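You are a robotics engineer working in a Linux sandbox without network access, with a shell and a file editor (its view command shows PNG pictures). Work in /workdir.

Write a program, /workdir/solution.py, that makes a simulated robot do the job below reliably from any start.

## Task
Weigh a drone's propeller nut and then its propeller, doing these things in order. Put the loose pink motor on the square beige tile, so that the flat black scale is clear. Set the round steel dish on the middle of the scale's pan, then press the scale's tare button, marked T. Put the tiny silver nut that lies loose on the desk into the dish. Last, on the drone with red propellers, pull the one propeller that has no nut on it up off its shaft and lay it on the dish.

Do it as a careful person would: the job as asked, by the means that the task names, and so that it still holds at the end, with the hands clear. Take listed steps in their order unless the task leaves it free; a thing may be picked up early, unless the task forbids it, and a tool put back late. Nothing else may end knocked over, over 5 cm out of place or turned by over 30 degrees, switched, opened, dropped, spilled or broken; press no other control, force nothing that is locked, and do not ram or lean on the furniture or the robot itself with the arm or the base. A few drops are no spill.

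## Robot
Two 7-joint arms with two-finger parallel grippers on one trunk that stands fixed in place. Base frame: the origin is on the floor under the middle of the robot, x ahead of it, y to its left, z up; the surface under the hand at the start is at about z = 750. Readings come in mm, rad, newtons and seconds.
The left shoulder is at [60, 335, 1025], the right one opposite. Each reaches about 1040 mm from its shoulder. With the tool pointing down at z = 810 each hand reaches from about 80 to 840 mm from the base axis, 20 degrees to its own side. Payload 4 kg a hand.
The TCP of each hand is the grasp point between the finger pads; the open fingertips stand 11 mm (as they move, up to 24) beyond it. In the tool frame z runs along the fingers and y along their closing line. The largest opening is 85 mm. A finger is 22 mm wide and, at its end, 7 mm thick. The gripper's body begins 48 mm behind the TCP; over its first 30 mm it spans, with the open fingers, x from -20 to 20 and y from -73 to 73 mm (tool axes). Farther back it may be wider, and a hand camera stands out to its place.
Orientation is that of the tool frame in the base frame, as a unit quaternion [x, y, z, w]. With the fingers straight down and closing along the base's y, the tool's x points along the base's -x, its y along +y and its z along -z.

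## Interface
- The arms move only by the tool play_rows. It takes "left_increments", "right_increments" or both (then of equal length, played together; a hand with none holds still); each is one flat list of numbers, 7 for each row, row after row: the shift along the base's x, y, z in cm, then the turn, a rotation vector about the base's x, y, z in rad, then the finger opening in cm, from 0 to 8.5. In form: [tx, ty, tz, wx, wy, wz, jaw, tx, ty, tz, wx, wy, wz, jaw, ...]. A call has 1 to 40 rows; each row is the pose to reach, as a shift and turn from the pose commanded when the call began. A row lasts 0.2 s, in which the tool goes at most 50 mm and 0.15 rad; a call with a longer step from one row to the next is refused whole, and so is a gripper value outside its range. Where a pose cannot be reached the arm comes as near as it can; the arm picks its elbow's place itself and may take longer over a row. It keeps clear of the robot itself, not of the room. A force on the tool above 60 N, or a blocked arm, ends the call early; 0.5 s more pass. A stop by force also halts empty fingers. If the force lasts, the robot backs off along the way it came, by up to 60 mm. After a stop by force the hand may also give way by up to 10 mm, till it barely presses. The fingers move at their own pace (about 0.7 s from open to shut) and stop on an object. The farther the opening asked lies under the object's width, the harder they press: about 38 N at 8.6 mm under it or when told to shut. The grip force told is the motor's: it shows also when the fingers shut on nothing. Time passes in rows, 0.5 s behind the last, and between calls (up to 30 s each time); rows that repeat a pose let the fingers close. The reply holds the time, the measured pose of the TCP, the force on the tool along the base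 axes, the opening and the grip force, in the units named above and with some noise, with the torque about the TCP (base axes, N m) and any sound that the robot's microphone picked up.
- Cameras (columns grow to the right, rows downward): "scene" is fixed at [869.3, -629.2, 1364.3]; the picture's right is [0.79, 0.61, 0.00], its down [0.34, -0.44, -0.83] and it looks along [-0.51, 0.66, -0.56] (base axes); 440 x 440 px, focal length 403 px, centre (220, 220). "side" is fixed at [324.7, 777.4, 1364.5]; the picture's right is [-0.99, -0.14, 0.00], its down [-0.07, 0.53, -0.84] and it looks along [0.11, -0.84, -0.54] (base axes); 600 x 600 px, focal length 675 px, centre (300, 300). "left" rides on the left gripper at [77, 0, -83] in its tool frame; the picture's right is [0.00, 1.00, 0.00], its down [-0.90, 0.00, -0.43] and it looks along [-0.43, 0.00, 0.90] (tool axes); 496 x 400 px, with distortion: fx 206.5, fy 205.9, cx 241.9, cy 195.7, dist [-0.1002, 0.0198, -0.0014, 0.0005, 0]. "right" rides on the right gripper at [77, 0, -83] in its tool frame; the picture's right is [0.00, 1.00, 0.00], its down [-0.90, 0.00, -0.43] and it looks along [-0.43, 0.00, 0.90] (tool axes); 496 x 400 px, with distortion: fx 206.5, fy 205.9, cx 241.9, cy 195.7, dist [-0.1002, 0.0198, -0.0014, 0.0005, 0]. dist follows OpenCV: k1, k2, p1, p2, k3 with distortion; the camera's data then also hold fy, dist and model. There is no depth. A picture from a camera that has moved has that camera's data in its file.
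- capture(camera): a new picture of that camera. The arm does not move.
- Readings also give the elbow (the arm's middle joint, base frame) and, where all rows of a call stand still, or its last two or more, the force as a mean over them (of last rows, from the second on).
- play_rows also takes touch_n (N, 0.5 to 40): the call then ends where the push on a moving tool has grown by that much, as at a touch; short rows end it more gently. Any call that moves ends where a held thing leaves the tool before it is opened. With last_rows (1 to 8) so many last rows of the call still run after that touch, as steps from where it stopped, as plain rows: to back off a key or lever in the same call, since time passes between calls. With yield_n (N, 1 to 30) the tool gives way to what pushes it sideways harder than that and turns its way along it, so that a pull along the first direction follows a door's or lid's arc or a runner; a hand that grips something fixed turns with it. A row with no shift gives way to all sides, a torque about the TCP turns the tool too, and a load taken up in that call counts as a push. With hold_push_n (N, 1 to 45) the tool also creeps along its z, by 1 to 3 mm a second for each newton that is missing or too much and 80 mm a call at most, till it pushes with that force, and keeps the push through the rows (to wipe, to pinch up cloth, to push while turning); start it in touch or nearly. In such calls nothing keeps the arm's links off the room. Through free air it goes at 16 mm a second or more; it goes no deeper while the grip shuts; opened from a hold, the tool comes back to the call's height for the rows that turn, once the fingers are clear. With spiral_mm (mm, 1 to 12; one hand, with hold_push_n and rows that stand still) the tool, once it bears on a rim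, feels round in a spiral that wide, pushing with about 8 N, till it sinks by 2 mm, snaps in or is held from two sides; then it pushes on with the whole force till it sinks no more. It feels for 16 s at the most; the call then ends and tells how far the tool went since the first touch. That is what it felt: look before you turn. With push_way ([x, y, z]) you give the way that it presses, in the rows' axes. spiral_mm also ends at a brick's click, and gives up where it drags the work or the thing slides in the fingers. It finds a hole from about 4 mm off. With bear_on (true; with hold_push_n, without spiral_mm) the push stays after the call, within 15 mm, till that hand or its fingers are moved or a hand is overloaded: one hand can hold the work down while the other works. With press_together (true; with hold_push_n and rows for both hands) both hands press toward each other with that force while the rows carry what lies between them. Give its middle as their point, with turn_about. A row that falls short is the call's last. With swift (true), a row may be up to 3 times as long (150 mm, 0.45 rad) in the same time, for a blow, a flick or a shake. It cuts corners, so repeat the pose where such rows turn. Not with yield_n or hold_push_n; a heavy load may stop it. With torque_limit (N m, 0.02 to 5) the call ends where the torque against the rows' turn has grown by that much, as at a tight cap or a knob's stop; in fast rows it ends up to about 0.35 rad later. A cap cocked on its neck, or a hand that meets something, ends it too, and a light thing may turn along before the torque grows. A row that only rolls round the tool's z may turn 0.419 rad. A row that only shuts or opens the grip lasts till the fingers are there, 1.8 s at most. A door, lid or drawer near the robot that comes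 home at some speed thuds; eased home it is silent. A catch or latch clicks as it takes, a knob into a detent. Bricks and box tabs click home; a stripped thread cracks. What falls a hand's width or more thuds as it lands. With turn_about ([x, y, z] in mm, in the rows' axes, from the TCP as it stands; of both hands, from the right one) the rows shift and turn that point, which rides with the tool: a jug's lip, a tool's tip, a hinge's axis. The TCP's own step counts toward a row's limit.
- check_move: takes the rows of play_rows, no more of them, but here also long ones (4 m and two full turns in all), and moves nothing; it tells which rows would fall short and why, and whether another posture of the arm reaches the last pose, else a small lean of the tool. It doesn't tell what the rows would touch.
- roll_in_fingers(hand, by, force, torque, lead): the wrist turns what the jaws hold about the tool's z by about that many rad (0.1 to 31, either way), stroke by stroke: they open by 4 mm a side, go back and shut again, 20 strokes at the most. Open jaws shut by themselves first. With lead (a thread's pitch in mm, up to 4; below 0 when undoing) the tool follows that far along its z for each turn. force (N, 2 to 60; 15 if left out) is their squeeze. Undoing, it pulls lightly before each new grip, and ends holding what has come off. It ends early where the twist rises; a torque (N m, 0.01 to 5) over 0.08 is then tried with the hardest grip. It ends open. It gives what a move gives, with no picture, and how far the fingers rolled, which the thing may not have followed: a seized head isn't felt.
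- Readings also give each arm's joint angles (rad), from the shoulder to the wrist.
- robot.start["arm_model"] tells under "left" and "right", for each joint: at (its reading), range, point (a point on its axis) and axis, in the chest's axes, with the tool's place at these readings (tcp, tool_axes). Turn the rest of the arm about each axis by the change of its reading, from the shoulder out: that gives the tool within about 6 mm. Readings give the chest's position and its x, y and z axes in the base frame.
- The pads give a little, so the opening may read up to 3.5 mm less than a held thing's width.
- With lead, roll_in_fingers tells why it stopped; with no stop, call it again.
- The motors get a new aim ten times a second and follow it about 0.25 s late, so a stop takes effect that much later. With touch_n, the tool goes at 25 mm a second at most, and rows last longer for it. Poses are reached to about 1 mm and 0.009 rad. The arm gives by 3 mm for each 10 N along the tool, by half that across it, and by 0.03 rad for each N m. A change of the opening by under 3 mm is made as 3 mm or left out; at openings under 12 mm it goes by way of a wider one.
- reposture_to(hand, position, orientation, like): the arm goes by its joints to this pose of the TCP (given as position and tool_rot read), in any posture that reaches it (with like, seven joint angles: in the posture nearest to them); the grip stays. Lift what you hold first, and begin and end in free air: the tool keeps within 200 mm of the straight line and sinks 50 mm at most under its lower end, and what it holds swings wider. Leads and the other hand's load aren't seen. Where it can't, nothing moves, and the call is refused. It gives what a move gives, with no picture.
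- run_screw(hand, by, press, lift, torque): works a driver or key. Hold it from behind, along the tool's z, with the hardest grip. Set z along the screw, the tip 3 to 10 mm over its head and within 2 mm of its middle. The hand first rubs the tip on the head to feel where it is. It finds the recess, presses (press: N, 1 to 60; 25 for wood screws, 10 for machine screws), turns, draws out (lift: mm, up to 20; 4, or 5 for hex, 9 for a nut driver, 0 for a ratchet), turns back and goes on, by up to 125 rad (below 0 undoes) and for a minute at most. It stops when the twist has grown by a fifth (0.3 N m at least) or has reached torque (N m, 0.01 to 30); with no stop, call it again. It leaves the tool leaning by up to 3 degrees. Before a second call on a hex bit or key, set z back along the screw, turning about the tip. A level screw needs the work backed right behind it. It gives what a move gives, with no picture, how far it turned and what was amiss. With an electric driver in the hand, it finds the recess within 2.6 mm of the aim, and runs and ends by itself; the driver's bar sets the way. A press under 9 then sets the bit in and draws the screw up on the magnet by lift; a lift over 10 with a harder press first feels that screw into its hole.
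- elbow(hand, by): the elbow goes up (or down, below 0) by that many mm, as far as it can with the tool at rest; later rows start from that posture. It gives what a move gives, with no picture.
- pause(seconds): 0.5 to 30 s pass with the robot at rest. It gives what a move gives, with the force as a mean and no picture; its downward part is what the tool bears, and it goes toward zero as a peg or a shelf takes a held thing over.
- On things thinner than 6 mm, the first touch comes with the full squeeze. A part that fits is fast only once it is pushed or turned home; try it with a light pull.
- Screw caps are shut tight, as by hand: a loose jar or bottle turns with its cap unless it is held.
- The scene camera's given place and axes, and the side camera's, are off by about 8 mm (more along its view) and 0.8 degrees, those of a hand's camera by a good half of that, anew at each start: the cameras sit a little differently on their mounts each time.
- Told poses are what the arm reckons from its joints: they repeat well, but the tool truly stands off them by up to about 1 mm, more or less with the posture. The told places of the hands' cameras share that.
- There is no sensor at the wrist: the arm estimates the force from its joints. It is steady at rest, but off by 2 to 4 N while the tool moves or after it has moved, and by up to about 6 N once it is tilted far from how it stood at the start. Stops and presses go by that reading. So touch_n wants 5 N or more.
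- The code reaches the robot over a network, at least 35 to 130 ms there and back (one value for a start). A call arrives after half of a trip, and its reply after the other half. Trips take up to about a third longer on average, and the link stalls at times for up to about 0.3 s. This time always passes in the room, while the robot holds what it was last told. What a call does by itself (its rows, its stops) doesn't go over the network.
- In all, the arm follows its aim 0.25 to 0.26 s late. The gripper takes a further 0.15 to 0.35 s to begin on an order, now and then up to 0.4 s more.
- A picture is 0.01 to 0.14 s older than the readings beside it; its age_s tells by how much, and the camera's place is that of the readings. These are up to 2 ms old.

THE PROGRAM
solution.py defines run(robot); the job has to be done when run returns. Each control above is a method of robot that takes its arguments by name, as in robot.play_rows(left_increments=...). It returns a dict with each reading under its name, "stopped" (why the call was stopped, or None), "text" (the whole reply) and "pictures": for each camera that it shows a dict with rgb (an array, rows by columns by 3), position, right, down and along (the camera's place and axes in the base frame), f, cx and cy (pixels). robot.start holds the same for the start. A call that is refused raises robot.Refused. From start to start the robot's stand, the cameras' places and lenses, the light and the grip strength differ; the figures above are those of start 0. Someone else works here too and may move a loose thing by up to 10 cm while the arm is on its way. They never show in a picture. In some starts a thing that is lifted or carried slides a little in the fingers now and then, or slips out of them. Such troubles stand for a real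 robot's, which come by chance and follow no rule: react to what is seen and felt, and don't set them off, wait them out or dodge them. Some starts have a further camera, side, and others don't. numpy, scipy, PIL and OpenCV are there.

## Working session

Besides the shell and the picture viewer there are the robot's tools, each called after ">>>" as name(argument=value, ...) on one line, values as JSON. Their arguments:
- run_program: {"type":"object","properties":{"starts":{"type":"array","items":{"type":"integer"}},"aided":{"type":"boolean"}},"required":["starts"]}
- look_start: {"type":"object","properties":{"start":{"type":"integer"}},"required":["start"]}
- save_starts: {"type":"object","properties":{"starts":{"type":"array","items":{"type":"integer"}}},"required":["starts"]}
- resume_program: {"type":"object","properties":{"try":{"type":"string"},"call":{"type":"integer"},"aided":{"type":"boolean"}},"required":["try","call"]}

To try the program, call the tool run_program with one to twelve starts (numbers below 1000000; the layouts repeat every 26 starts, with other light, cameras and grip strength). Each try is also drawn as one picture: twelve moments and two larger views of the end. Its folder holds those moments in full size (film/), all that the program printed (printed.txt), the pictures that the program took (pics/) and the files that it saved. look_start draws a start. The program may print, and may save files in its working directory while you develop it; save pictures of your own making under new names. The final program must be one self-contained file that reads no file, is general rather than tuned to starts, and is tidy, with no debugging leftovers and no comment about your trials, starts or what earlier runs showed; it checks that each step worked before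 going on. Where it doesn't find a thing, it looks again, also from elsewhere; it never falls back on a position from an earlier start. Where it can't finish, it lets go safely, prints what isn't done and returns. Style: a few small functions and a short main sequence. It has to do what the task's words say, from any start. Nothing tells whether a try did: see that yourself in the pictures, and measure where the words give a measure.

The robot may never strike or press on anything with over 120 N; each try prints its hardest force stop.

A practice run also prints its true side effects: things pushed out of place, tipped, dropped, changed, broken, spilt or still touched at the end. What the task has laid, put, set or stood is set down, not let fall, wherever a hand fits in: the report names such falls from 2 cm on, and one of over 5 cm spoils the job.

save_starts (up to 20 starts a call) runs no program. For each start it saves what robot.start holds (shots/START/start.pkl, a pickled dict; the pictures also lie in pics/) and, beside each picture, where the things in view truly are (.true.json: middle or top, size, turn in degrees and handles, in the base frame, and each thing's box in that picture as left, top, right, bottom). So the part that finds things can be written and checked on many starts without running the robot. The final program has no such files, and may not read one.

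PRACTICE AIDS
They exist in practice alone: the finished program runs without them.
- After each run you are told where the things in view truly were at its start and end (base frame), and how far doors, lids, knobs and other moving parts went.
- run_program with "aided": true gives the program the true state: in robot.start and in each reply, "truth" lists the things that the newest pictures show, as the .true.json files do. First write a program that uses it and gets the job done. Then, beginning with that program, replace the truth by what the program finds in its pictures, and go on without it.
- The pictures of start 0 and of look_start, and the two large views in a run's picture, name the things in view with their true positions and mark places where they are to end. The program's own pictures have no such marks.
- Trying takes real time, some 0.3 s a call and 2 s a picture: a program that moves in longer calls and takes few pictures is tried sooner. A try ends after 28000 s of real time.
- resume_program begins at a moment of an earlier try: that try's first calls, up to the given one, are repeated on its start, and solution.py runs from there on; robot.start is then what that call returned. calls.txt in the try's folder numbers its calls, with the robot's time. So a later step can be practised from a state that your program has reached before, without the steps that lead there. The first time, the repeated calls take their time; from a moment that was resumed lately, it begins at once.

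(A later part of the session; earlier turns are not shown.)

View /workdir/m1.png

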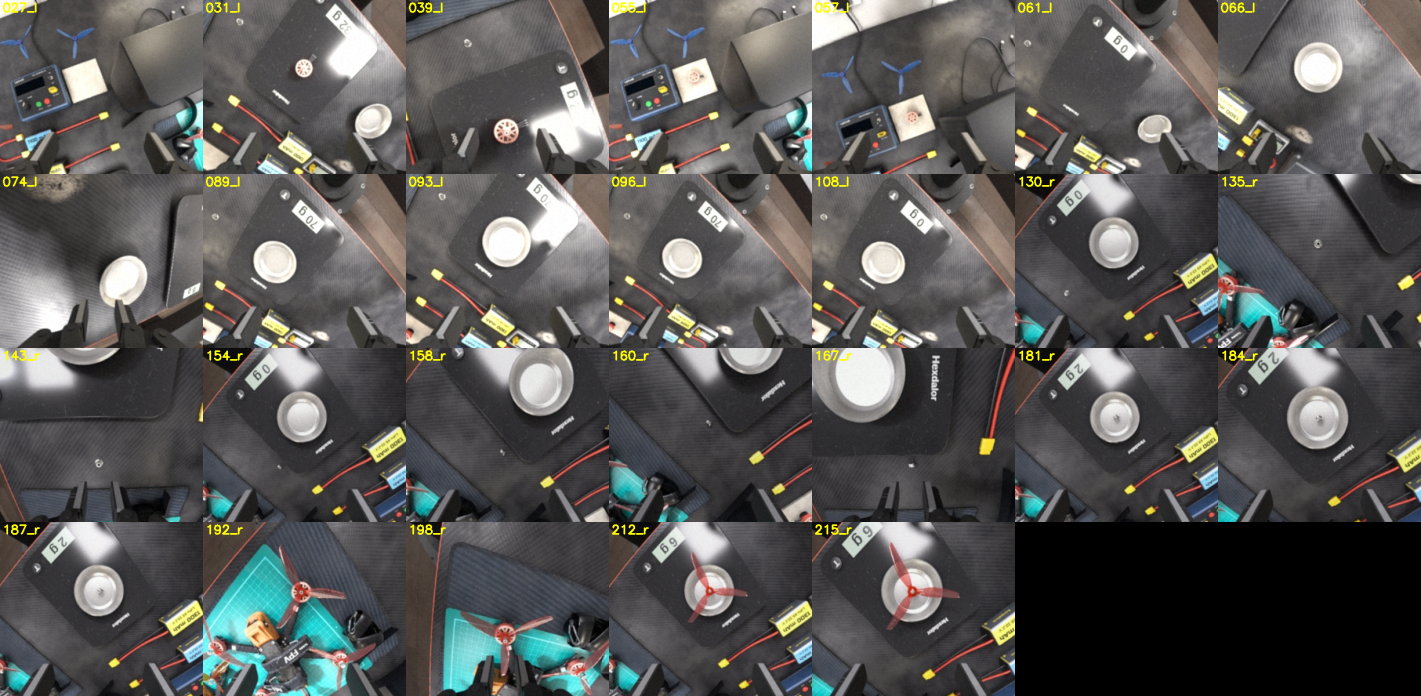

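View /workdir/m2.png

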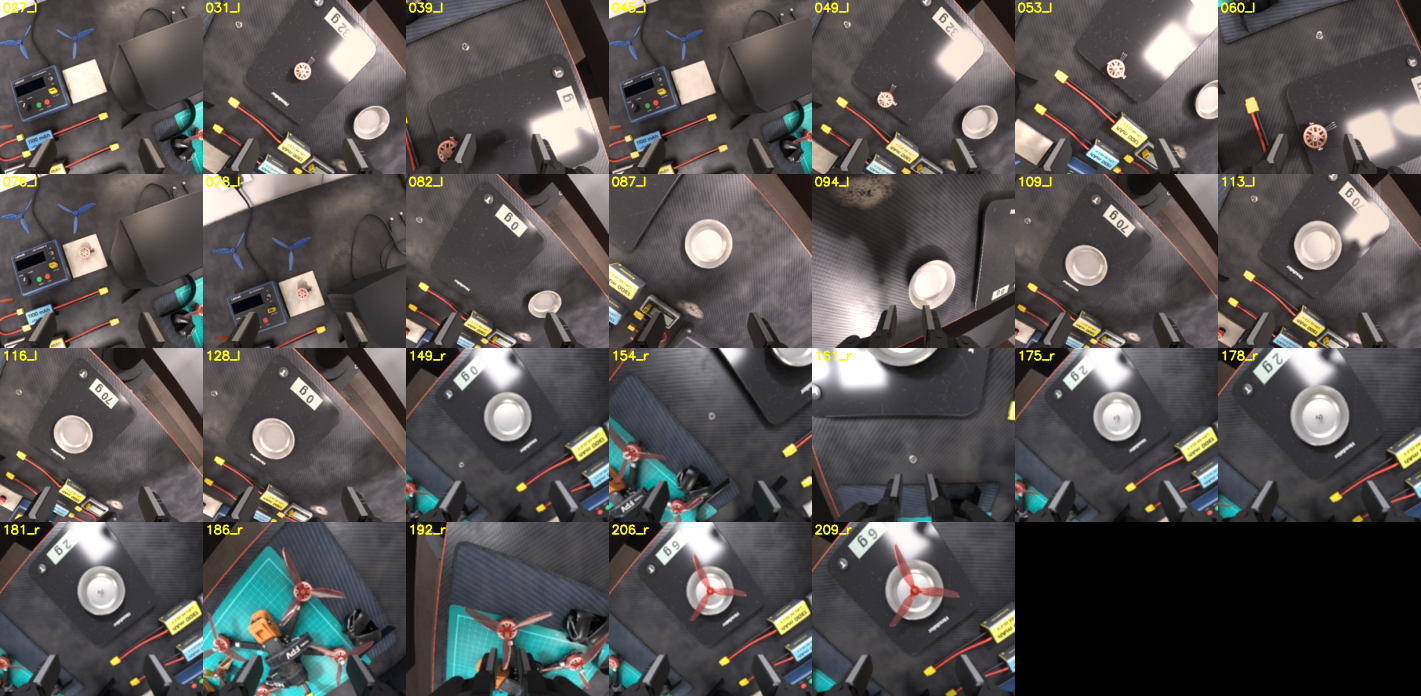

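View /workdir/m3.png

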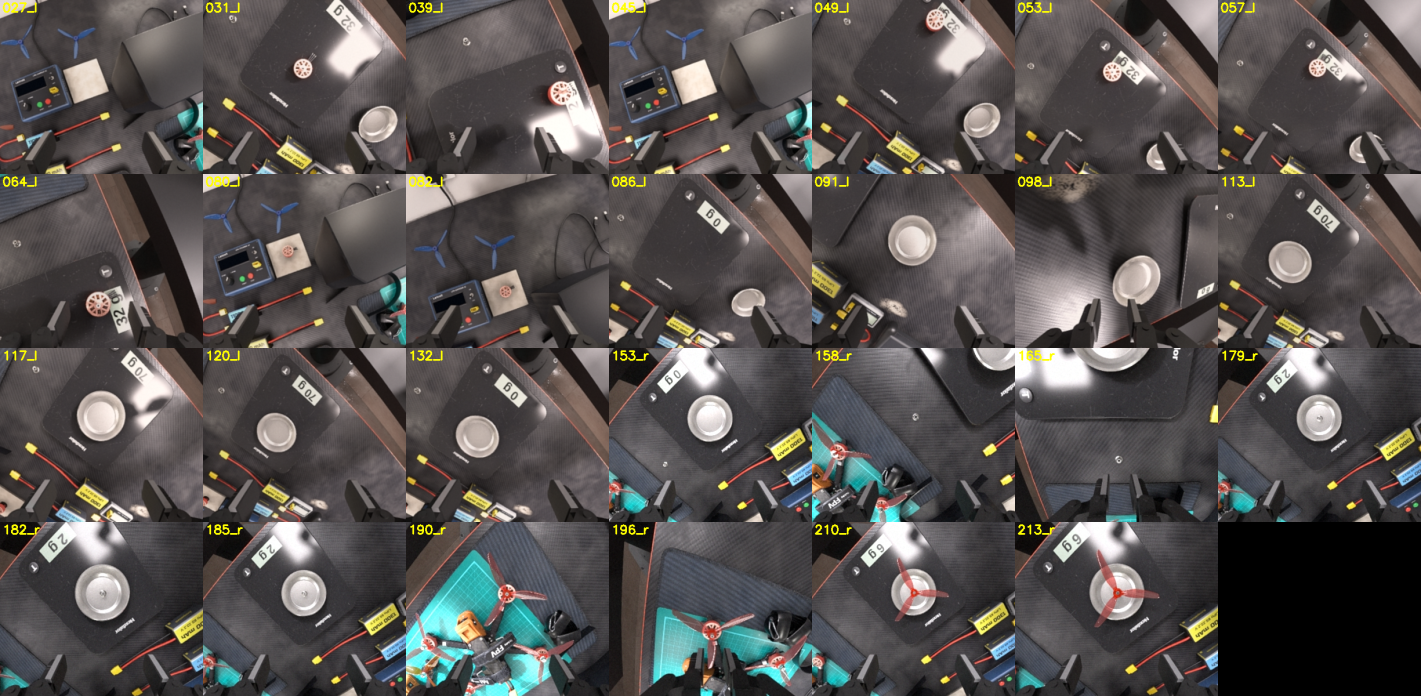

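```bash
cd /workdir && sed -n 110,152p runs/031_start101/calls.txt | tr '\n' ';'
```

```text
110 246.3 s check_move;111 246.4 s check_move;112 246.4 s check_move;113 247.7 s play_rows;114 251.2 s play_rows;115 253.2 s play_rows;116 253.2 s capture;117 261.6 s play_rows;118 262.3 s play_rows;119 263.9 s play_rows;120 266.4 s play_rows;121 267.8 s play_rows;122 269.3 s play_rows;123 270.9 s play_rows;124 272.4 s play_rows;125 275.2 s play_rows;126 275.2 s capture;127 279.1 s play_rows;128 281.5 s play_rows;129 281.6 s capture;130 285.1 s play_rows;131 285.2 s capture;132 286.0 s check_move;133 286.0 s check_move;134 286.1 s check_move;135 286.1 s check_move;136 289.4 s play_rows;137 292.1 s play_rows;138 292.1 s capture;139 300.4 s play_rows;140 301.2 s play_rows;141 302.9 s play_rows;142 305.5 s play_rows;143 307.2 s play_rows;144 311.9 s play_rows;145 313.4 s play_rows;146 315.1 s play_rows;147 316.7 s play_rows;148 318.1 s play_rows;149 321.7 s play_rows;150 321.7 s capture;151 323.1 s play_rows;152 325.6 s play_rows;
```

>>> run_program(starts=[110,111,112,113,114,115,116,117,118,119,120,121])

```text
start 110: the program ran to its end; ended at 358 s after 163 calls; force stops 0; side effects: none; picture: runs/032_start110/film.png
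truly, at the start (base frame, mm): spare 2306 motor middle [390.0, 50.0, 774.0], turned -90.0 degrees; ceramic charging tile top [750.0, -10.0, 756.0], turned -90.0 degrees; parts dish middle [380.0, 240.0, 762.0], turned -90.0 degrees; kitchen scale pan top [398.0, 50.0, 768.0], turned -90.0 degrees; kitchen scale tare button middle [294.0, -5.0, 769.0], slid to -0.0 (shut 0.0, open 2.0); propeller nut middle [410.0, -100.0, 754.0], turned -90.0 degrees; nut dish top [380.0, 240.0, 757.0], turned -90.0 degrees; red drone nose starboard motor middle [365.0, -241.0, 776.0], turned to 0.0 degrees (shut 0.0, open 360.0); propeller nut middle [497.0, -263.0, 794.0], turned -90.0 degrees; red tail starboard propeller middle [494.0, -251.0, 786.0], turned -90.0 degrees; yellow battery middle [545.0, 150.0, 768.0], turned -90.0 degrees; red drone tail starboard motor middle [497.0, -263.0, 776.0], turned to -0.3 degrees (shut 0.0, open 360.0); red drone nose strap tab middle [426.0, -303.0, 796.0], turned to -0.0 degrees (shut 0.0, open 70.0); tied strap bundle middle [481.0, -203.0, 770.0], turned -88.0 degrees; red drone power socket middle [515.0, -351.0, 807.0], turned to 8.0 degrees (shut -15.0, open 45.0); battery checker middle [565.0, 250.0, 766.0], turned 0.0 degrees
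truly, at the end (base frame, mm): spare 2306 motor middle [750.0, -19.0, 762.0], turned 0.0 degrees; ceramic charging tile top [750.0, -10.0, 756.0], turned -90.0 degrees; parts dish middle [400.0, 54.0, 780.0], turned -88.0 degrees; kitchen scale pan top [398.0, 50.0, 768.0], turned -90.0 degrees; kitchen scale tare button middle [294.0, -5.0, 769.0], slid to -0.0 (shut 0.0, open 2.0); propeller nut middle [401.0, 56.0, 779.0], turned -90.0 degrees; nut dish top [400.0, 54.0, 775.0], turned -88.0 degrees; red drone nose starboard motor middle [365.0, -240.0, 776.0], turned to -5.6 degrees (shut 0.0, open 360.0); red drone tail strap tab middle [457.0, -384.0, 797.0], turned to -0.0 degrees (shut 0.0, open 70.0); propeller nut middle [468.0, -440.0, 793.0], turned -90.0 degrees; red drone tail battery strap middle [461.0, -359.0, 792.0], slid to -0.0 (shut -3.0, open 3.0); red drone power socket middle [515.0, -350.0, 807.0], turned to 8.0 degrees (shut -15.0, open 45.0); propeller nut middle [373.0, -474.0, 795.0], turned -91.0 degrees; red drone nose battery strap middle [422.0, -327.0, 790.0], slid to -0.0 (shut -3.0, open 3.0); red tail port propeller middle [464.0, -428.0, 786.0], turned -90.0 degrees; propeller nut middle [335.0, -418.0, 793.0], turned -89.0 degrees
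truly, parts that move: kitchen scale tare button slides from 0 (shut) to 2 (open) mm: -0 at the start, -0 to 1.5 on the way, -0 at the end; red drone nose starboard motor turns from 0 (shut) to 360 (open) degrees: 0 at the start, -5.7 to 0 on the way, -5.6 at the end; red drone tail starboard motor turns from 0 (shut) to 360 (open) degrees: -0.3 at the start, -0.3 to 0.6 on the way, 0.5 at the end; red drone nose strap tab turns from 0 (shut) to 70 (open) degrees: -0 at the start, -0 to -0 on the way, -0 at the end; red drone power socket turns from -15 (shut) to 45 (open) degrees: 8 at the start, 8 to 8 on the way, 8 at the end; red drone tail strap tab turns from 0 (shut) to 70 (open) degrees: -0 at the start, -0 to -0 on the way, -0 at the end; red drone tail battery strap slides from -3 (shut) to 3 (open) mm: -0 at the start, -0 to -0 on the way, -0 at the end; red drone nose battery strap slides from -3 (shut) to 3 (open) mm: -0 at the start, -0 to -0 on the way, -0 at the end

start 111: the program ran to its end; ended at 359 s after 164 calls; force stops 0; side effects: none; picture: runs/032_start111/film.png
truly, at the start (base frame, mm): spare 2306 motor middle [440.0, 50.0, 774.0], turned -90.0 degrees; ceramic charging tile top [800.0, -10.0, 756.0], turned -90.0 degrees; parts dish middle [430.0, 240.0, 762.0], turned -90.0 degrees; kitchen scale pan top [448.0, 50.0, 768.0], turned -90.0 degrees; kitchen scale tare button middle [344.0, -5.0, 769.0], slid to -0.0 (shut 0.0, open 2.0); propeller nut middle [460.0, -100.0, 754.0], turned -90.0 degrees; nut dish top [430.0, 240.0, 757.0], turned -90.0 degrees; red drone nose starboard motor middle [415.0, -241.0, 776.0], turned to 0.0 degrees (shut 0.0, open 360.0); red drone nose strap tab middle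 [476.0, -303.0, 796.0], turned to -0.0 degrees (shut 0.0, open 70.0); red drone nose battery strap middle [472.0, -328.0, 790.0], slid to -0.0 (shut -3.0, open 3.0); propeller nut middle [547.0, -263.0, 794.0], turned -90.0 degrees; red nose starboard propeller middle [408.0, -250.0, 786.0], turned -90.0 degrees; red drone power socket middle [565.0, -351.0, 807.0], turned to 8.0 degrees (shut -15.0, open 45.0); red drone tail battery strap middle [511.0, -360.0, 792.0], slid to -0.0 (shut -3.0, open 3.0); red tail starboard propeller middle [544.0, -251.0, 786.0], turned -90.0 degrees; red drone tail strap tab middle [507.0, -385.0, 797.0], turned to -0.0 degrees (shut 0.0, open 70.0)
truly, at the end (base frame, mm): spare 2306 motor middle [798.0, -19.0, 762.0], turned -5.0 degrees; ceramic charging tile top [800.0, -10.0, 756.0], turned -90.0 degrees; parts dish middle [450.0, 54.0, 780.0], turned -90.0 degrees; kitchen scale pan top [448.0, 50.0, 768.0], turned -90.0 degrees; kitchen scale tare button middle [344.0, -5.0, 769.0], slid to -0.0 (shut 0.0, open 2.0); propeller nut middle [450.0, 52.0, 779.0], turned -90.0 degrees; nut dish top [450.0, 54.0, 775.0], turned -90.0 degrees; red drone nose starboard motor middle [416.0, -241.0, 776.0], turned to -4.7 degrees (shut 0.0, open 360.0); propeller nut middle [386.0, -419.0, 793.0], turned -89.0 degrees; propeller nut middle [423.0, -474.0, 795.0], turned -91.0 degrees; red nose port propeller middle [390.0, -430.0, 785.0], turned -89.0 degrees; red drone tail strap tab middle [507.0, -385.0, 797.0], turned to -0.0 degrees (shut 0.0, open 70.0); amber nose starboard propeller middle [428.0, -462.0, 788.0], turned -91.0 degrees; red drone nose battery strap middle [473.0, -328.0, 790.0], slid to -0.0 (shut -3.0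, open 3.0); red drone nose port motor middle [386.0, -419.0, 775.0], turned to 1.2 degrees (shut 0.0, open 360.0); red drone tail battery strap middle [512.0, -360.0, 792.0], slid to 0.0 (shut -3.0, open 3.0)
truly, parts that move: kitchen scale tare button slides from 0 (shut) to 2 (open) mm: -0 at the start, -0 to 1.5 on the way, -0 at the end; red drone nose starboard motor turns from 0 (shut) to 360 (open) degrees: 0 at the start, -5 to 0 on the way, -4.7 at the end; red drone nose strap tab turns from 0 (shut) to 70 (open) degrees: -0 at the start, -0 to -0 on the way, -0 at the end; red drone nose battery strap slides from -3 (shut) to 3 (open) mm: -0 at the start, -0 to -0 on the way, -0 at the end; red drone power socket turns from -15 (shut) to 45 (open) degrees: 8 at the start, 8 to 8 on the way, 8 at the end; red drone tail battery strap slides from -3 (shut) to 3 (open) mm: -0 at the start, -0 to -0 on the way, 0 at the end; red drone tail strap tab turns from 0 (shut) to 70 (open) degrees: -0 at the start, -0 to -0 on the way, -0 at the end; red drone nose port motor turns from 0 (shut) to 360 (open) degrees: 0.3 at the start, 0.3 to 1.2 on the way, 1.2 at the end

start 112: the program ran to its end; ended at 408 s after 186 calls; force stops 0; side effects: none; picture: runs/032_start112/film.png
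truly, at the start (base frame, mm): spare 2306 motor middle [390.0, 100.0, 774.0], turned -90.0 degrees; ceramic charging tile top [750.0, 40.0, 756.0], turned -90.0 degrees; parts dish middle [380.0, 290.0, 762.0], turned -90.0 degrees; kitchen scale pan top [398.0, 100.0, 768.0], turned -90.0 degrees; kitchen scale tare button middle [294.0, 45.0, 769.0], slid to -0.0 (shut 0.0, open 2.0); propeller nut middle [410.0, -50.0, 754.0], turned -90.0 degrees; nut dish top [380.0, 290.0, 757.0], turned -90.0 degrees; red drone nose starboard motor middle [365.0, -191.0, 776.0], turned to 0.0 degrees (shut 0.0, open 360.0); red drone nose strap tab middle [427.0, -253.0, 796.0], turned to -0.0 degrees (shut 0.0, open 70.0); propeller nut middle [497.0, -213.0, 794.0], turned -90.0 degrees; red nose starboard propeller middle [358.0, -200.0, 786.0], turned -90.0 degrees; spare 2306 motor bell middle [398.0, 100.0, 787.0], turned to 0.0 degrees (shut 0.0, open 360.0); red tail starboard propeller middle [494.0, -201.0, 786.0], turned -90.0 degrees; red drone nose battery strap middle [422.0, -278.0, 790.0], slid to -0.0 (shut -3.0, open 3.0); red drone tail starboard motor middle [497.0, -213.0, 776.0], turned to -0.3 degrees (shut 0.0, open 360.0); red drone power socket middle [515.0, -301.0, 807.0], turned to 8.0 degrees (shut -15.0, open 45.0)
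truly, at the end (base frame, mm): spare 2306 motor middle [750.0, 31.0, 762.0], turned 0.0 degrees; ceramic charging tile top [750.0, 40.0, 756.0], turned -90.0 degrees; parts dish middle [399.0, 103.0, 780.0], turned -86.0 degrees; kitchen scale pan top [398.0, 100.0, 768.0], turned -90.0 degrees; kitchen scale tare button middle [294.0, 45.0, 769.0], slid to -0.0 (shut 0.0, open 2.0); propeller nut middle [399.0, 103.0, 779.0], turned -89.0 degrees; nut dish top [399.0, 103.0, 775.0], turned -86.0 degrees; red drone nose starboard motor middle [365.0, -190.0, 776.0], turned to -2.1 degrees (shut 0.0, open 360.0); propeller nut middle [373.0, -424.0, 795.0], turned -90.0 degrees; propeller nut middle [467.0, -390.0, 793.0], turned -90.0 degrees; red drone tail strap tab middle [456.0, -334.0, 797.0], turned to -0.0 degrees (shut 0.0, open 70.0); amber drone nose strap tab middle [434.0, -507.0, 810.0], turned to -0.0 degrees (shut 0.0, open 70.0); amber nose starboard propeller middle [377.0, -412.0, 788.0], turned -90.0 degrees; red tail port propeller middle [463.0, -378.0, 786.0], turned -90.0 degrees; propeller nut middle [506.0, -447.0, 795.0], turned -90.0 degrees; propeller nut middle [334.0, -368.0, 793.0], turned -90.0 degrees
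truly, parts that move: kitchen scale tare button slides from 0 (shut) to 2 (open) mm: -0 at the start, -0 to 1.5 on the way, -0 at the end; red drone nose starboard motor turns from 0 (shut) to 360 (open) degrees: 0 at the start, -2.2 to 1.4 on the way, -2.1 at the end; red drone nose strap tab turns from 0 (shut) to 70 (open) degrees: -0 at the start, -0 to -0 on the way, -0 at the end; spare 2306 motor bell turns from 0 (shut) to 360 (open) degrees: 0 at the start, -0.6 to 0 on the way, -0.6 at the end; red drone nose battery strap slides from -3 (shut) to 3 (open) mm: -0 at the start, -0 to -0 on the way, -0 at the end; red drone tail starboard motor turns from 0 (shut) to 360 (open) degrees: -0.3 at the start, -0.3 to 0.3 on the way, 0.3 at the end; red drone power socket turns from -15 (shut) to 45 (open) degrees: 8 at the start, 8 to 8 on the way, 8 at the end; amber drone nose strap tab turns from 0 (shut) to 70 (open) degrees: -0 at the start, -0 to -0 on the way, -0 at the end

start 113: the program ran to its end; ended at 364 s after 164 calls; force stops 0; side effects: none; picture: runs/032_start113/film.png
truly, at the start (base frame, mm): spare 2306 motor middle [390.0, 50.0, 774.0], turned -90.0 degrees; ceramic charging tile top [750.0, -10.0, 756.0], turned -90.0 degrees; parts dish middle [380.0, 240.0, 762.0], turned -90.0 degrees; kitchen scale pan top [398.0, 50.0, 768.0], turned -90.0 degrees; kitchen scale tare button middle [294.0, -5.0, 769.0], slid to -0.0 (shut 0.0, open 2.0); propeller nut middle [410.0, -100.0, 754.0], turned -90.0 degrees; nut dish top [380.0, 240.0, 757.0], turned -90.0 degrees; red drone nose starboard motor middle [365.0, -241.0, 776.0], turned to 0.0 degrees (shut 0.0, open 360.0); propeller nut middle [497.0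, -263.0, 794.0], turned -90.0 degrees; red tail starboard propeller middle [494.0, -251.0, 786.0], turned -90.0 degrees; red drone tail starboard motor middle [497.0, -263.0, 776.0], turned to -0.3 degrees (shut 0.0, open 360.0); tied strap bundle middle [481.0, -203.0, 770.0], turned -88.0 degrees; red drone nose strap tab middle [427.0, -303.0, 796.0], turned to -0.0 degrees (shut 0.0, open 70.0); red drone power socket middle [515.0, -351.0, 807.0], turned to 8.0 degrees (shut -15.0, open 45.0); neck strap middle [580.0, -190.0, 763.0], its own corners [[589.0, -61.0, 751.0], [520.0, -149.0, 753.0], [520.0, -149.0, 774.0], [592.0, -61.0, 772.0]], 36% lying open; second speaker middle [678.0, -150.0, 837.0], turned -86.0 degrees
truly, at the end (base frame, mm): spare 2306 motor middle [749.0, -20.0, 762.0], turned -3.0 degrees; ceramic charging tile top [750.0, -10.0, 756.0], turned -90.0 degrees; parts dish middle [398.0, 52.0, 780.0], turned -89.0 degrees; kitchen scale pan top [398.0, 50.0, 768.0], turned -90.0 degrees; kitchen scale tare button middle [294.0, -5.0, 769.0], slid to -0.0 (shut 0.0, open 2.0); propeller nut middle [398.0, 52.0, 779.0], turned -90.0 degrees; nut dish top [398.0, 52.0, 775.0], turned -89.0 degrees; red drone nose starboard motor middle [365.0, -240.0, 776.0], turned to -3.5 degrees (shut 0.0, open 360.0); red drone tail strap tab middle [457.0, -384.0, 797.0], turned to -0.0 degrees (shut 0.0, open 70.0); propeller nut middle [468.0, -440.0, 793.0], turned -90.0 degrees; red drone tail battery strap middle [461.0, -359.0, 792.0], slid to 0.0 (shut -3.0, open 3.0); red drone power socket middle [515.0, -350.0, 807.0], turned to 8.0 degrees (shut -15.0, open 45.0); propeller nut middle [373.0, -474.0, 795.0], turned -90.0 degrees; red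 drone nose battery strap middle [422.0, -327.0, 790.0], slid to -0.0 (shut -3.0, open 3.0); red tail port propeller middle [463.0, -428.0, 786.0], turned -90.0 degrees; propeller nut middle [335.0, -418.0, 793.0], turned -90.0 degrees
truly, parts that move: kitchen scale tare button slides from 0 (shut) to 2 (open) mm: -0 at the start, -0 to 1.5 on the way, -0 at the end; red drone nose starboard motor turns from 0 (shut) to 360 (open) degrees: 0 at the start, -3.5 to 2.9 on the way, -3.5 at the end; red drone tail starboard motor turns from 0 (shut) to 360 (open) degrees: -0.3 at the start, -0.3 to 0.6 on the way, 0.6 at the end; red drone nose strap tab turns from 0 (shut) to 70 (open) degrees: -0 at the start, -0 to -0 on the way, -0 at the end; red drone power socket turns from -15 (shut) to 45 (open) degrees: 8 at the start, 8 to 8 on the way, 8 at the end; red drone tail strap tab turns from 0 (shut) to 70 (open) degrees: -0 at the start, -0 to -0 on the way, -0 at the end; red drone tail battery strap slides from -3 (shut) to 3 (open) mm: -0 at the start, -0 to -0 on the way, 0 at the end; red drone nose battery strap slides from -3 (shut) to 3 (open) mm: -0 at the start, -0 to -0 on the way, -0 at the end

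start 114: the program ran to its end; ended at 371 s after 163 calls; force stops 0; side effects: none; picture: runs/032_start114/film.png
truly, at the start (base frame, mm): spare 2306 motor middle [440.0, 50.0, 774.0], turned -90.0 degrees; ceramic charging tile top [800.0, -10.0, 756.0], turned -90.0 degrees; parts dish middle [430.0, 240.0, 762.0], turned -90.0 degrees; kitchen scale pan top [448.0, 50.0, 768.0], turned -90.0 degrees; kitchen scale tare button middle [344.0, -5.0, 769.0], slid to -0.0 (shut 0.0, open 2.0); propeller nut middle [460.0, -100.0, 754.0], turned -90.0 degrees; nut dish top [430.0, 240.0, 757.0], turned -90.0 degrees; red drone nose starboard motor middle [415.0, -241.0, 776.0], turned to 0.0 degrees (shut 0.0, open 360.0); red drone power socket middle [565.0, -351.0, 807.0], turned to 8.0 degrees (shut -15.0, open 45.0); red drone power wires middle [554.0, -356.0, 788.0], turned to -0.0 degrees (shut -10.0, open 10.0); red drone tail strap tab middle [507.0, -385.0, 797.0], turned to -0.0 degrees (shut 0.0, open 70.0); red drone tail battery strap middle [511.0, -360.0, 792.0], slid to -0.0 (shut -3.0, open 3.0); propeller nut middle [547.0, -263.0, 794.0], turned -90.0 degrees; red drone nose strap tab middle [476.0, -303.0, 796.0], turned to -0.0 degrees (shut 0.0, open 70.0); red tail starboard propeller middle [544.0, -251.0, 786.0], turned -90.0 degrees; red drone nose battery strap middle [472.0, -328.0, 790.0], slid to -0.0 (shut -3.0, open 3.0)
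truly, at the end (base frame, mm): spare 2306 motor middle [801.0, -20.0, 762.0], turned 1.0 degrees; ceramic charging tile top [800.0, -10.0, 756.0], turned -90.0 degrees; parts dish middle [449.0, 52.0, 780.0], turned -88.0 degrees; kitchen scale pan top [448.0, 50.0, 768.0], turned -90.0 degrees; kitchen scale tare button middle [344.0, -5.0, 769.0], slid to -0.0 (shut 0.0, open 2.0); propeller nut middle [449.0, 53.0, 779.0], turned -90.0 degrees; nut dish top [449.0, 52.0, 775.0], turned -88.0 degrees; red drone nose starboard motor middle [415.0, -240.0, 776.0], turned to 0.1 degrees (shut 0.0, open 360.0); propeller nut middle [385.0, -418.0, 793.0], turned -88.0 degrees; propeller nut middle [423.0, -474.0, 795.0], turned -90.0 degrees; red nose port propeller middle [389.0, -429.0, 785.0], turned -88.0 degrees; red drone tail strap tab middle [507.0, -384.0, 797.0], turned to -0.0 degrees (shut 0.0, open 70.0); amber nose starboard propeller middle [427.0, -462.0, 788.0], turned -90.0 degrees; red drone nose battery strap middle [472.0, -327.0, 790.0], slid to -0.0 (shut -3.0, open 3.0); red drone tail battery strap middle [511.0, -359.0, 792.0], slid to -0.0 (shut -3.0, open 3.0); red drone nose port motor middle [385.0, -418.0, 775.0], turned to 1.7 degrees (shut 0.0, open 360.0)
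truly, parts that move: kitchen scale tare button slides from 0 (shut) to 2 (open) mm: -0 at the start, -0 to 1.6 on the way, -0 at the end; red drone nose starboard motor turns from 0 (shut) to 360 (open) degrees: 0 at the start, -1.1 to 1.4 on the way, 0.1 at the end; red drone power socket turns from -15 (shut) to 45 (open) degrees: 8 at the start, 8 to 8 on the way, 8 at the end; red drone power wires turns from -10 (shut) to 10 (open) degrees: -0 at the start, -0 to -0 on the way, -0 at the end; red drone tail strap tab turns from 0 (shut) to 70 (open) degrees: -0 at the start, -0 to -0 on the way, -0 at the end; red drone tail battery strap slides from -3 (shut) to 3 (open) mm: -0 at the start, -0 to -0 on the way, -0 at the end; red drone nose strap tab turns from 0 (shut) to 70 (open) degrees: -0 at the start, -0 to -0 on the way, -0 at the end; red drone nose battery strap slides from -3 (shut) to 3 (open) mm: -0 at the start, -0 to -0 on the way, -0 at the end

start 115: the program ran to its end; ended at 358 s after 164 calls; force stops 0; side effects: none; picture: runs/032_start115/film.png
truly, at the start (base frame, mm): spare 2306 motor middle [390.0, 100.0, 774.0], turned -90.0 degrees; ceramic charging tile top [750.0, 40.0, 756.0], turned -90.0 degrees; parts dish middle [380.0, 290.0, 762.0], turned -90.0 degrees; kitchen scale pan top [398.0, 100.0, 768.0], turned -90.0 degrees; kitchen scale tare button middle [294.0, 45.0, 769.0], slid to -0.0 (shut 0.0, open 2.0); propeller nut middle [410.0, -50.0, 754.0], turned -90.0 degrees; nut dish top [380.0, 290.0, 757.0], turned -90.0 degrees; red drone nose starboard motor middle [365.0, -191.0, 776.0], turned to 0.0 degrees (shut 0.0, open 360.0); propeller nut middle [497.0, -213.0, 794.0],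 turned -90.0 degrees; red tail starboard propeller middle [494.0, -201.0, 786.0], turned -90.0 degrees; red drone power socket middle [515.0, -301.0, 807.0], turned to 8.0 degrees (shut -15.0, open 45.0); red drone tail starboard motor middle [497.0, -213.0, 776.0], turned to -0.3 degrees (shut 0.0, open 360.0); red drone nose strap tab middle [427.0, -253.0, 796.0], turned to -0.0 degrees (shut 0.0, open 70.0); yellow battery middle [545.0, 200.0, 768.0], turned -90.0 degrees; tied strap bundle middle [481.0, -153.0, 770.0], turned -88.0 degrees; battery checker middle [565.0, 300.0, 766.0], turned 0.0 degrees
truly, at the end (base frame, mm): spare 2306 motor middle [750.0, 29.0, 762.0], turned 0.0 degrees; ceramic charging tile top [750.0, 40.0, 756.0], turned -90.0 degrees; parts dish middle [400.0, 103.0, 780.0], turned -89.0 degrees; kitchen scale pan top [398.0, 100.0, 768.0], turned -90.0 degrees; kitchen scale tare button middle [294.0, 45.0, 769.0], slid to -0.0 (shut 0.0, open 2.0); propeller nut middle [400.0, 104.0, 779.0], turned -91.0 degrees; nut dish top [400.0, 103.0, 775.0], turned -89.0 degrees; red drone nose starboard motor middle [365.0, -191.0, 776.0], turned to -3.5 degrees (shut 0.0, open 360.0); propeller nut middle [373.0, -424.0, 795.0], turned -90.0 degrees; propeller nut middle [468.0, -390.0, 793.0], turned -90.0 degrees; red drone tail strap tab middle [457.0, -335.0, 797.0], turned to -0.0 degrees (shut 0.0, open 70.0); amber drone nose strap tab middle [434.0, -507.0, 810.0], turned to -0.0 degrees (shut 0.0, open 70.0); amber nose starboard propeller middle [377.0, -412.0, 788.0], turned -90.0 degrees; red tail port propeller middle [463.0, -378.0, 786.0], turned -90.0 degrees; propeller nut middle [335.0, -369.0, 793.0], turned -90.0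 degrees; propeller nut middle [506.0, -447.0, 795.0], turned -90.0 degrees
truly, parts that move: kitchen scale tare button slides from 0 (shut) to 2 (open) mm: -0 at the start, -0 to 1.6 on the way, -0 at the end; red drone nose starboard motor turns from 0 (shut) to 360 (open) degrees: 0 at the start, -4.3 to 0 on the way, -3.5 at the end; red drone power socket turns from -15 (shut) to 45 (open) degrees: 8 at the start, 8 to 8 on the way, 8 at the end; red drone tail starboard motor turns from 0 (shut) to 360 (open) degrees: -0.3 at the start, -0.3 to 1.6 on the way, 0.6 at the end; red drone nose strap tab turns from 0 (shut) to 70 (open) degrees: -0 at the start, -0 to -0 on the way, -0 at the end; red drone tail strap tab turns from 0 (shut) to 70 (open) degrees: -0 at the start, -0 to -0 on the way, -0 at the end; amber drone nose strap tab turns from 0 (shut) to 70 (open) degrees: -0 at the start, -0 to -0 on the way, -0 at the end; spare 2306 motor bell turns from 0 (shut) to 360 (open) degrees: 0 at the start, 0 to 0.2 on the way, 0.2 at the end

start 116: the program ran to its end; ended at 363 s after 164 calls; force stops 0; side effects: none; picture: runs/032_start116/film.png
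truly, at the start (base frame, mm): spare 2306 motor middle [390.0, 50.0, 774.0], turned -90.0 degrees; ceramic charging tile top [750.0, -10.0, 756.0], turned -90.0 degrees; parts dish middle [380.0, 240.0, 762.0], turned -90.0 degrees; kitchen scale pan top [398.0, 50.0, 768.0], turned -90.0 degrees; kitchen scale tare button middle [294.0, -5.0, 769.0], slid to -0.0 (shut 0.0, open 2.0); propeller nut middle [410.0, -100.0, 754.0], turned -90.0 degrees; nut dish top [380.0, 240.0, 757.0], turned -90.0 degrees; red drone nose starboard motor middle [365.0, -241.0, 776.0], turned to 0.0 degrees (shut 0.0, open 360.0); red drone power socket middle [515.0, -351.0, 807.0], turned to 8.0 degrees (shut -15.0, open 45.0); red drone power wires middle [504.0, -356.0, 788.0], turned to -0.0 degrees (shut -10.0, open 10.0); red drone tail battery strap middle [461.0, -360.0, 792.0], slid to -0.0 (shut -3.0, open 3.0); red drone tail strap tab middle [457.0, -385.0, 797.0], turned to -0.0 degrees (shut 0.0, open 70.0); propeller nut middle [497.0, -263.0, 794.0], turned -90.0 degrees; red drone nose strap tab middle [427.0, -303.0, 796.0], turned to -0.0 degrees (shut 0.0, open 70.0); red tail starboard propeller middle [494.0, -251.0, 786.0], turned -90.0 degrees; red drone nose battery strap middle [422.0, -328.0, 790.0], slid to -0.0 (shut -3.0, open 3.0)
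truly, at the end (base frame, mm): spare 2306 motor middle [750.0, -19.0, 762.0], turned 0.0 degrees; ceramic charging tile top [750.0, -10.0, 756.0], turned -90.0 degrees; parts dish middle [399.0, 52.0, 780.0], turned -90.0 degrees; kitchen scale pan top [398.0, 50.0, 768.0], turned -90.0 degrees; kitchen scale tare button middle [294.0, -5.0, 769.0], slid to -0.0 (shut 0.0, open 2.0); propeller nut middle [401.0, 53.0, 779.0], turned -91.0 degrees; nut dish top [399.0, 52.0, 775.0], turned -90.0 degrees; red drone nose starboard motor middle [366.0, -239.0, 776.0], turned to 2.6 degrees (shut 0.0, open 360.0); red drone tail strap tab middle [456.0, -384.0, 797.0], turned to -0.0 degrees (shut 0.0, open 70.0); red drone tail battery strap middle [461.0, -359.0, 792.0], slid to 0.0 (shut -3.0, open 3.0); propeller nut middle [467.0, -440.0, 793.0], turned -91.0 degrees; red drone power socket middle [515.0, -351.0, 807.0], turned to 8.0 degrees (shut -15.0, open 45.0); propeller nut middle [373.0, -474.0, 795.0], turned -90.0 degrees; red drone nose battery strap middle [422.0, -326.0, 790.0], slid to -0.0 (shut -3.0, open 3.0); red tail port propeller middle [462.0, -428.0, 786.0], turned -91.0 degrees; propeller nut middle [334.0, -417.0, 793.0], turned -90.0 degrees
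truly, parts that move: kitchen scale tare button slides from 0 (shut) to 2 (open) mm: -0 at the start, -0 to 1.5 on the way, -0 at the end; red drone nose starboard motor turns from 0 (shut) to 360 (open) degrees: 0 at the start, 0 to 10 on the way, 2.6 at the end; red drone power socket turns from -15 (shut) to 45 (open) degrees: 8 at the start, 8 to 8 on the way, 8 at the end; red drone power wires turns from -10 (shut) to 10 (open) degrees: -0 at the start, -0 to -0 on the way, -0 at the end; red drone tail battery strap slides from -3 (shut) to 3 (open) mm: -0 at the start, -0 to -0 on the way, 0 at the end; red drone tail strap tab turns from 0 (shut) to 70 (open) degrees: -0 at the start, -0 to -0 on the way, -0 at the end; red drone nose strap tab turns from 0 (shut) to 70 (open) degrees: -0 at the start, -0 to -0 on the way, -0 at the end; red drone nose battery strap slides from -3 (shut) to 3 (open) mm: -0 at the start, -0 to -0 on the way, -0 at the end

start 117: the program ran to its end; ended at 371 s after 164 calls; force stops 0; side effects: none; picture: runs/032_start117/film.png
truly, at the start (base frame, mm): spare 2306 motor middle [440.0, 50.0, 774.0], turned -90.0 degrees; ceramic charging tile top [800.0, -10.0, 756.0], turned -90.0 degrees; parts dish middle [430.0, 240.0, 762.0], turned -90.0 degrees; kitchen scale pan top [448.0, 50.0, 768.0], turned -90.0 degrees; kitchen scale tare button middle [344.0, -5.0, 769.0], slid to -0.0 (shut 0.0, open 2.0); propeller nut middle [460.0, -100.0, 754.0], turned -90.0 degrees; nut dish top [430.0, 240.0, 757.0], turned -90.0 degrees; red drone nose starboard motor middle [415.0, -241.0, 776.0], turned to 0.0 degrees (shut 0.0, open 360.0); propeller nut middle [547.0, -263.0, 794.0], turned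 -90.0 degrees; red drone nose strap tab middle [476.0, -303.0, 796.0], turned to -0.0 degrees (shut 0.0, open 70.0); red tail starboard propeller middle [544.0, -251.0, 786.0], turned -90.0 degrees; red nose starboard propeller middle [408.0, -250.0, 786.0], turned -90.0 degrees; red drone tail starboard motor middle [547.0, -263.0, 776.0], turned to -0.3 degrees (shut 0.0, open 360.0); tied strap bundle middle [531.0, -203.0, 770.0], turned -88.0 degrees; yellow battery middle [595.0, 150.0, 768.0], turned -90.0 degrees; spare 2306 motor bell middle [448.0, 50.0, 787.0], turned to 0.0 degrees (shut 0.0, open 360.0)
truly, at the end (base frame, mm): spare 2306 motor middle [801.0, -20.0, 762.0], turned 0.0 degrees; ceramic charging tile top [800.0, -10.0, 756.0], turned -90.0 degrees; parts dish middle [449.0, 54.0, 780.0], turned -89.0 degrees; kitchen scale pan top [448.0, 50.0, 768.0], turned -90.0 degrees; kitchen scale tare button middle [344.0, -5.0, 769.0], slid to -0.0 (shut 0.0, open 2.0); propeller nut middle [449.0, 54.0, 779.0], turned -91.0 degrees; nut dish top [449.0, 54.0, 775.0], turned -89.0 degrees; red drone nose starboard motor middle [415.0, -240.0, 776.0], turned to -9.4 degrees (shut 0.0, open 360.0); propeller nut middle [385.0, -418.0, 793.0], turned -90.0 degrees; propeller nut middle [423.0, -474.0, 795.0], turned -90.0 degrees; red nose port propeller middle [389.0, -430.0, 785.0], turned -90.0 degrees; red drone tail strap tab middle [507.0, -384.0, 797.0], turned to -0.0 degrees (shut 0.0, open 70.0); amber nose starboard propeller middle [427.0, -462.0, 788.0], turned -90.0 degrees; red drone nose battery strap middle [472.0, -327.0, 790.0], slid to -0.0 (shut -3.0, open 3.0); red drone nose port motor middle [385.0, -418.0, 775.0], turned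 to 0.3 degrees (shut 0.0, open 360.0); red drone tail battery strap middle [511.0, -359.0, 792.0], slid to -0.0 (shut -3.0, open 3.0)
truly, parts that move: kitchen scale tare button slides from 0 (shut) to 2 (open) mm: -0 at the start, -0 to 1.6 on the way, -0 at the end; red drone nose starboard motor turns from 0 (shut) to 360 (open) degrees: 0 at the start, -9.4 to 0 on the way, -9.4 at the end; red drone nose strap tab turns from 0 (shut) to 70 (open) degrees: -0 at the start, -0 to -0 on the way, -0 at the end; red drone tail starboard motor turns from 0 (shut) to 360 (open) degrees: -0.3 at the start, -0.3 to 1.1 on the way, 1 at the end; spare 2306 motor bell turns from 0 (shut) to 360 (open) degrees: 0 at the start, -1.1 to 0 on the way, -0.4 at the end; red drone tail strap tab turns from 0 (shut) to 70 (open) degrees: -0 at the start, -0 to -0 on the way, -0 at the end; red drone nose battery strap slides from -3 (shut) to 3 (open) mm: -0 at the start, -0 to -0 on the way, -0 at the end; red drone nose port motor turns from 0 (shut) to 360 (open) degrees: 0.3 at the start, 0.3 to 0.3 on the way, 0.3 at the end

start 118: the program ran to its end; ended at 392 s after 183 calls; force stops 0; side effects: none; picture: runs/032_start118/film.png
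truly, at the start (base frame, mm): spare 2306 motor middle [390.0, 100.0, 774.0], turned -90.0 degrees; ceramic charging tile top [750.0, 40.0, 756.0], turned -90.0 degrees; parts dish middle [380.0, 290.0, 762.0], turned -90.0 degrees; kitchen scale pan top [398.0, 100.0, 768.0], turned -90.0 degrees; kitchen scale tare button middle [294.0, 45.0, 769.0], slid to -0.0 (shut 0.0, open 2.0); propeller nut middle [410.0, -50.0, 754.0], turned -90.0 degrees; nut dish top [380.0, 290.0, 757.0], turned -90.0 degrees; red drone nose starboard motor middle [365.0, -191.0, 776.0], turned to 0.0 degrees (shut 0.0, open 360.0); propeller nut middle [497.0, -213.0, 794.0], turned -90.0 degrees; red tail starboard propeller middle [494.0, -201.0, 786.0], turned -90.0 degrees; red drone power socket middle [515.0, -301.0, 807.0], turned to 8.0 degrees (shut -15.0, open 45.0); red drone tail starboard motor middle [497.0, -213.0, 776.0], turned to -0.3 degrees (shut 0.0, open 360.0); red drone nose strap tab middle [427.0, -253.0, 796.0], turned to -0.0 degrees (shut 0.0, open 70.0); tied strap bundle middle [481.0, -153.0, 770.0], turned -88.0 degrees; second speaker middle [678.0, -100.0, 837.0], turned -86.0 degrees; red drone power wires middle [504.0, -306.0, 788.0], turned to -0.0 degrees (shut -10.0, open 10.0)
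truly, at the end (base frame, mm): spare 2306 motor middle [749.0, 30.0, 762.0], turned 0.0 degrees; ceramic charging tile top [750.0, 40.0, 756.0], turned -90.0 degrees; parts dish middle [398.0, 103.0, 780.0], turned -98.0 degrees; kitchen scale pan top [398.0, 100.0, 768.0], turned -90.0 degrees; kitchen scale tare button middle [294.0, 45.0, 769.0], slid to -0.0 (shut 0.0, open 2.0); propeller nut middle [398.0, 104.0, 779.0], turned -89.0 degrees; nut dish top [398.0, 103.0, 775.0], turned -98.0 degrees; red drone nose starboard motor middle [365.0, -190.0, 776.0], turned to 6.0 degrees (shut 0.0, open 360.0); propeller nut middle [373.0, -424.0, 795.0], turned -90.0 degrees; propeller nut middle [468.0, -390.0, 793.0], turned -90.0 degrees; red drone tail strap tab middle [456.0, -334.0, 797.0], turned to -0.0 degrees (shut 0.0, open 70.0); amber drone nose strap tab middle [434.0, -507.0, 810.0], turned to -0.0 degrees (shut 0.0, open 70.0); amber nose starboard propeller middle [377.0, -412.0, 788.0], turned -90.0 degrees; red tail port propeller middle [463.0, -378.0, 786.0], turned -90.0 degrees; propeller nut middle [335.0, -368.0, 793.0], turned -90.0 degrees; propeller nut middle [506.0, -447.0, 795.0], turned -90.0 degrees
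truly, parts that move: kitchen scale tare button slides from 0 (shut) to 2 (open) mm: -0 at the start, -0 to 1.6 on the way, -0 at the end; red drone nose starboard motor turns from 0 (shut) to 360 (open) degrees: 0 at the start, 0 to 7 on the way, 6 at the end; red drone power socket turns from -15 (shut) to 45 (open) degrees: 8 at the start, 8 to 8 on the way, 8 at the end; red drone tail starboard motor turns from 0 (shut) to 360 (open) degrees: -0.3 at the start, -0.3 to 1.1 on the way, 1.1 at the end; red drone nose strap tab turns from 0 (shut) to 70 (open) degrees: -0 at the start, -0 to -0 on the way, -0 at the end; red drone power wires turns from -10 (shut) to 10 (open) degrees: -0 at the start, -0 to -0 on the way, -0 at the end; red drone tail strap tab turns from 0 (shut) to 70 (open) degrees: -0 at the start, -0 to -0 on the way, -0 at the end; amber drone nose strap tab turns from 0 (shut) to 70 (open) degrees: -0 at the start, -0 to -0 on the way, -0 at the end

start 119: the program ran to its end; ended at 357 s after 164 calls; force stops 0; side effects: none; picture: runs/032_start119/film.png
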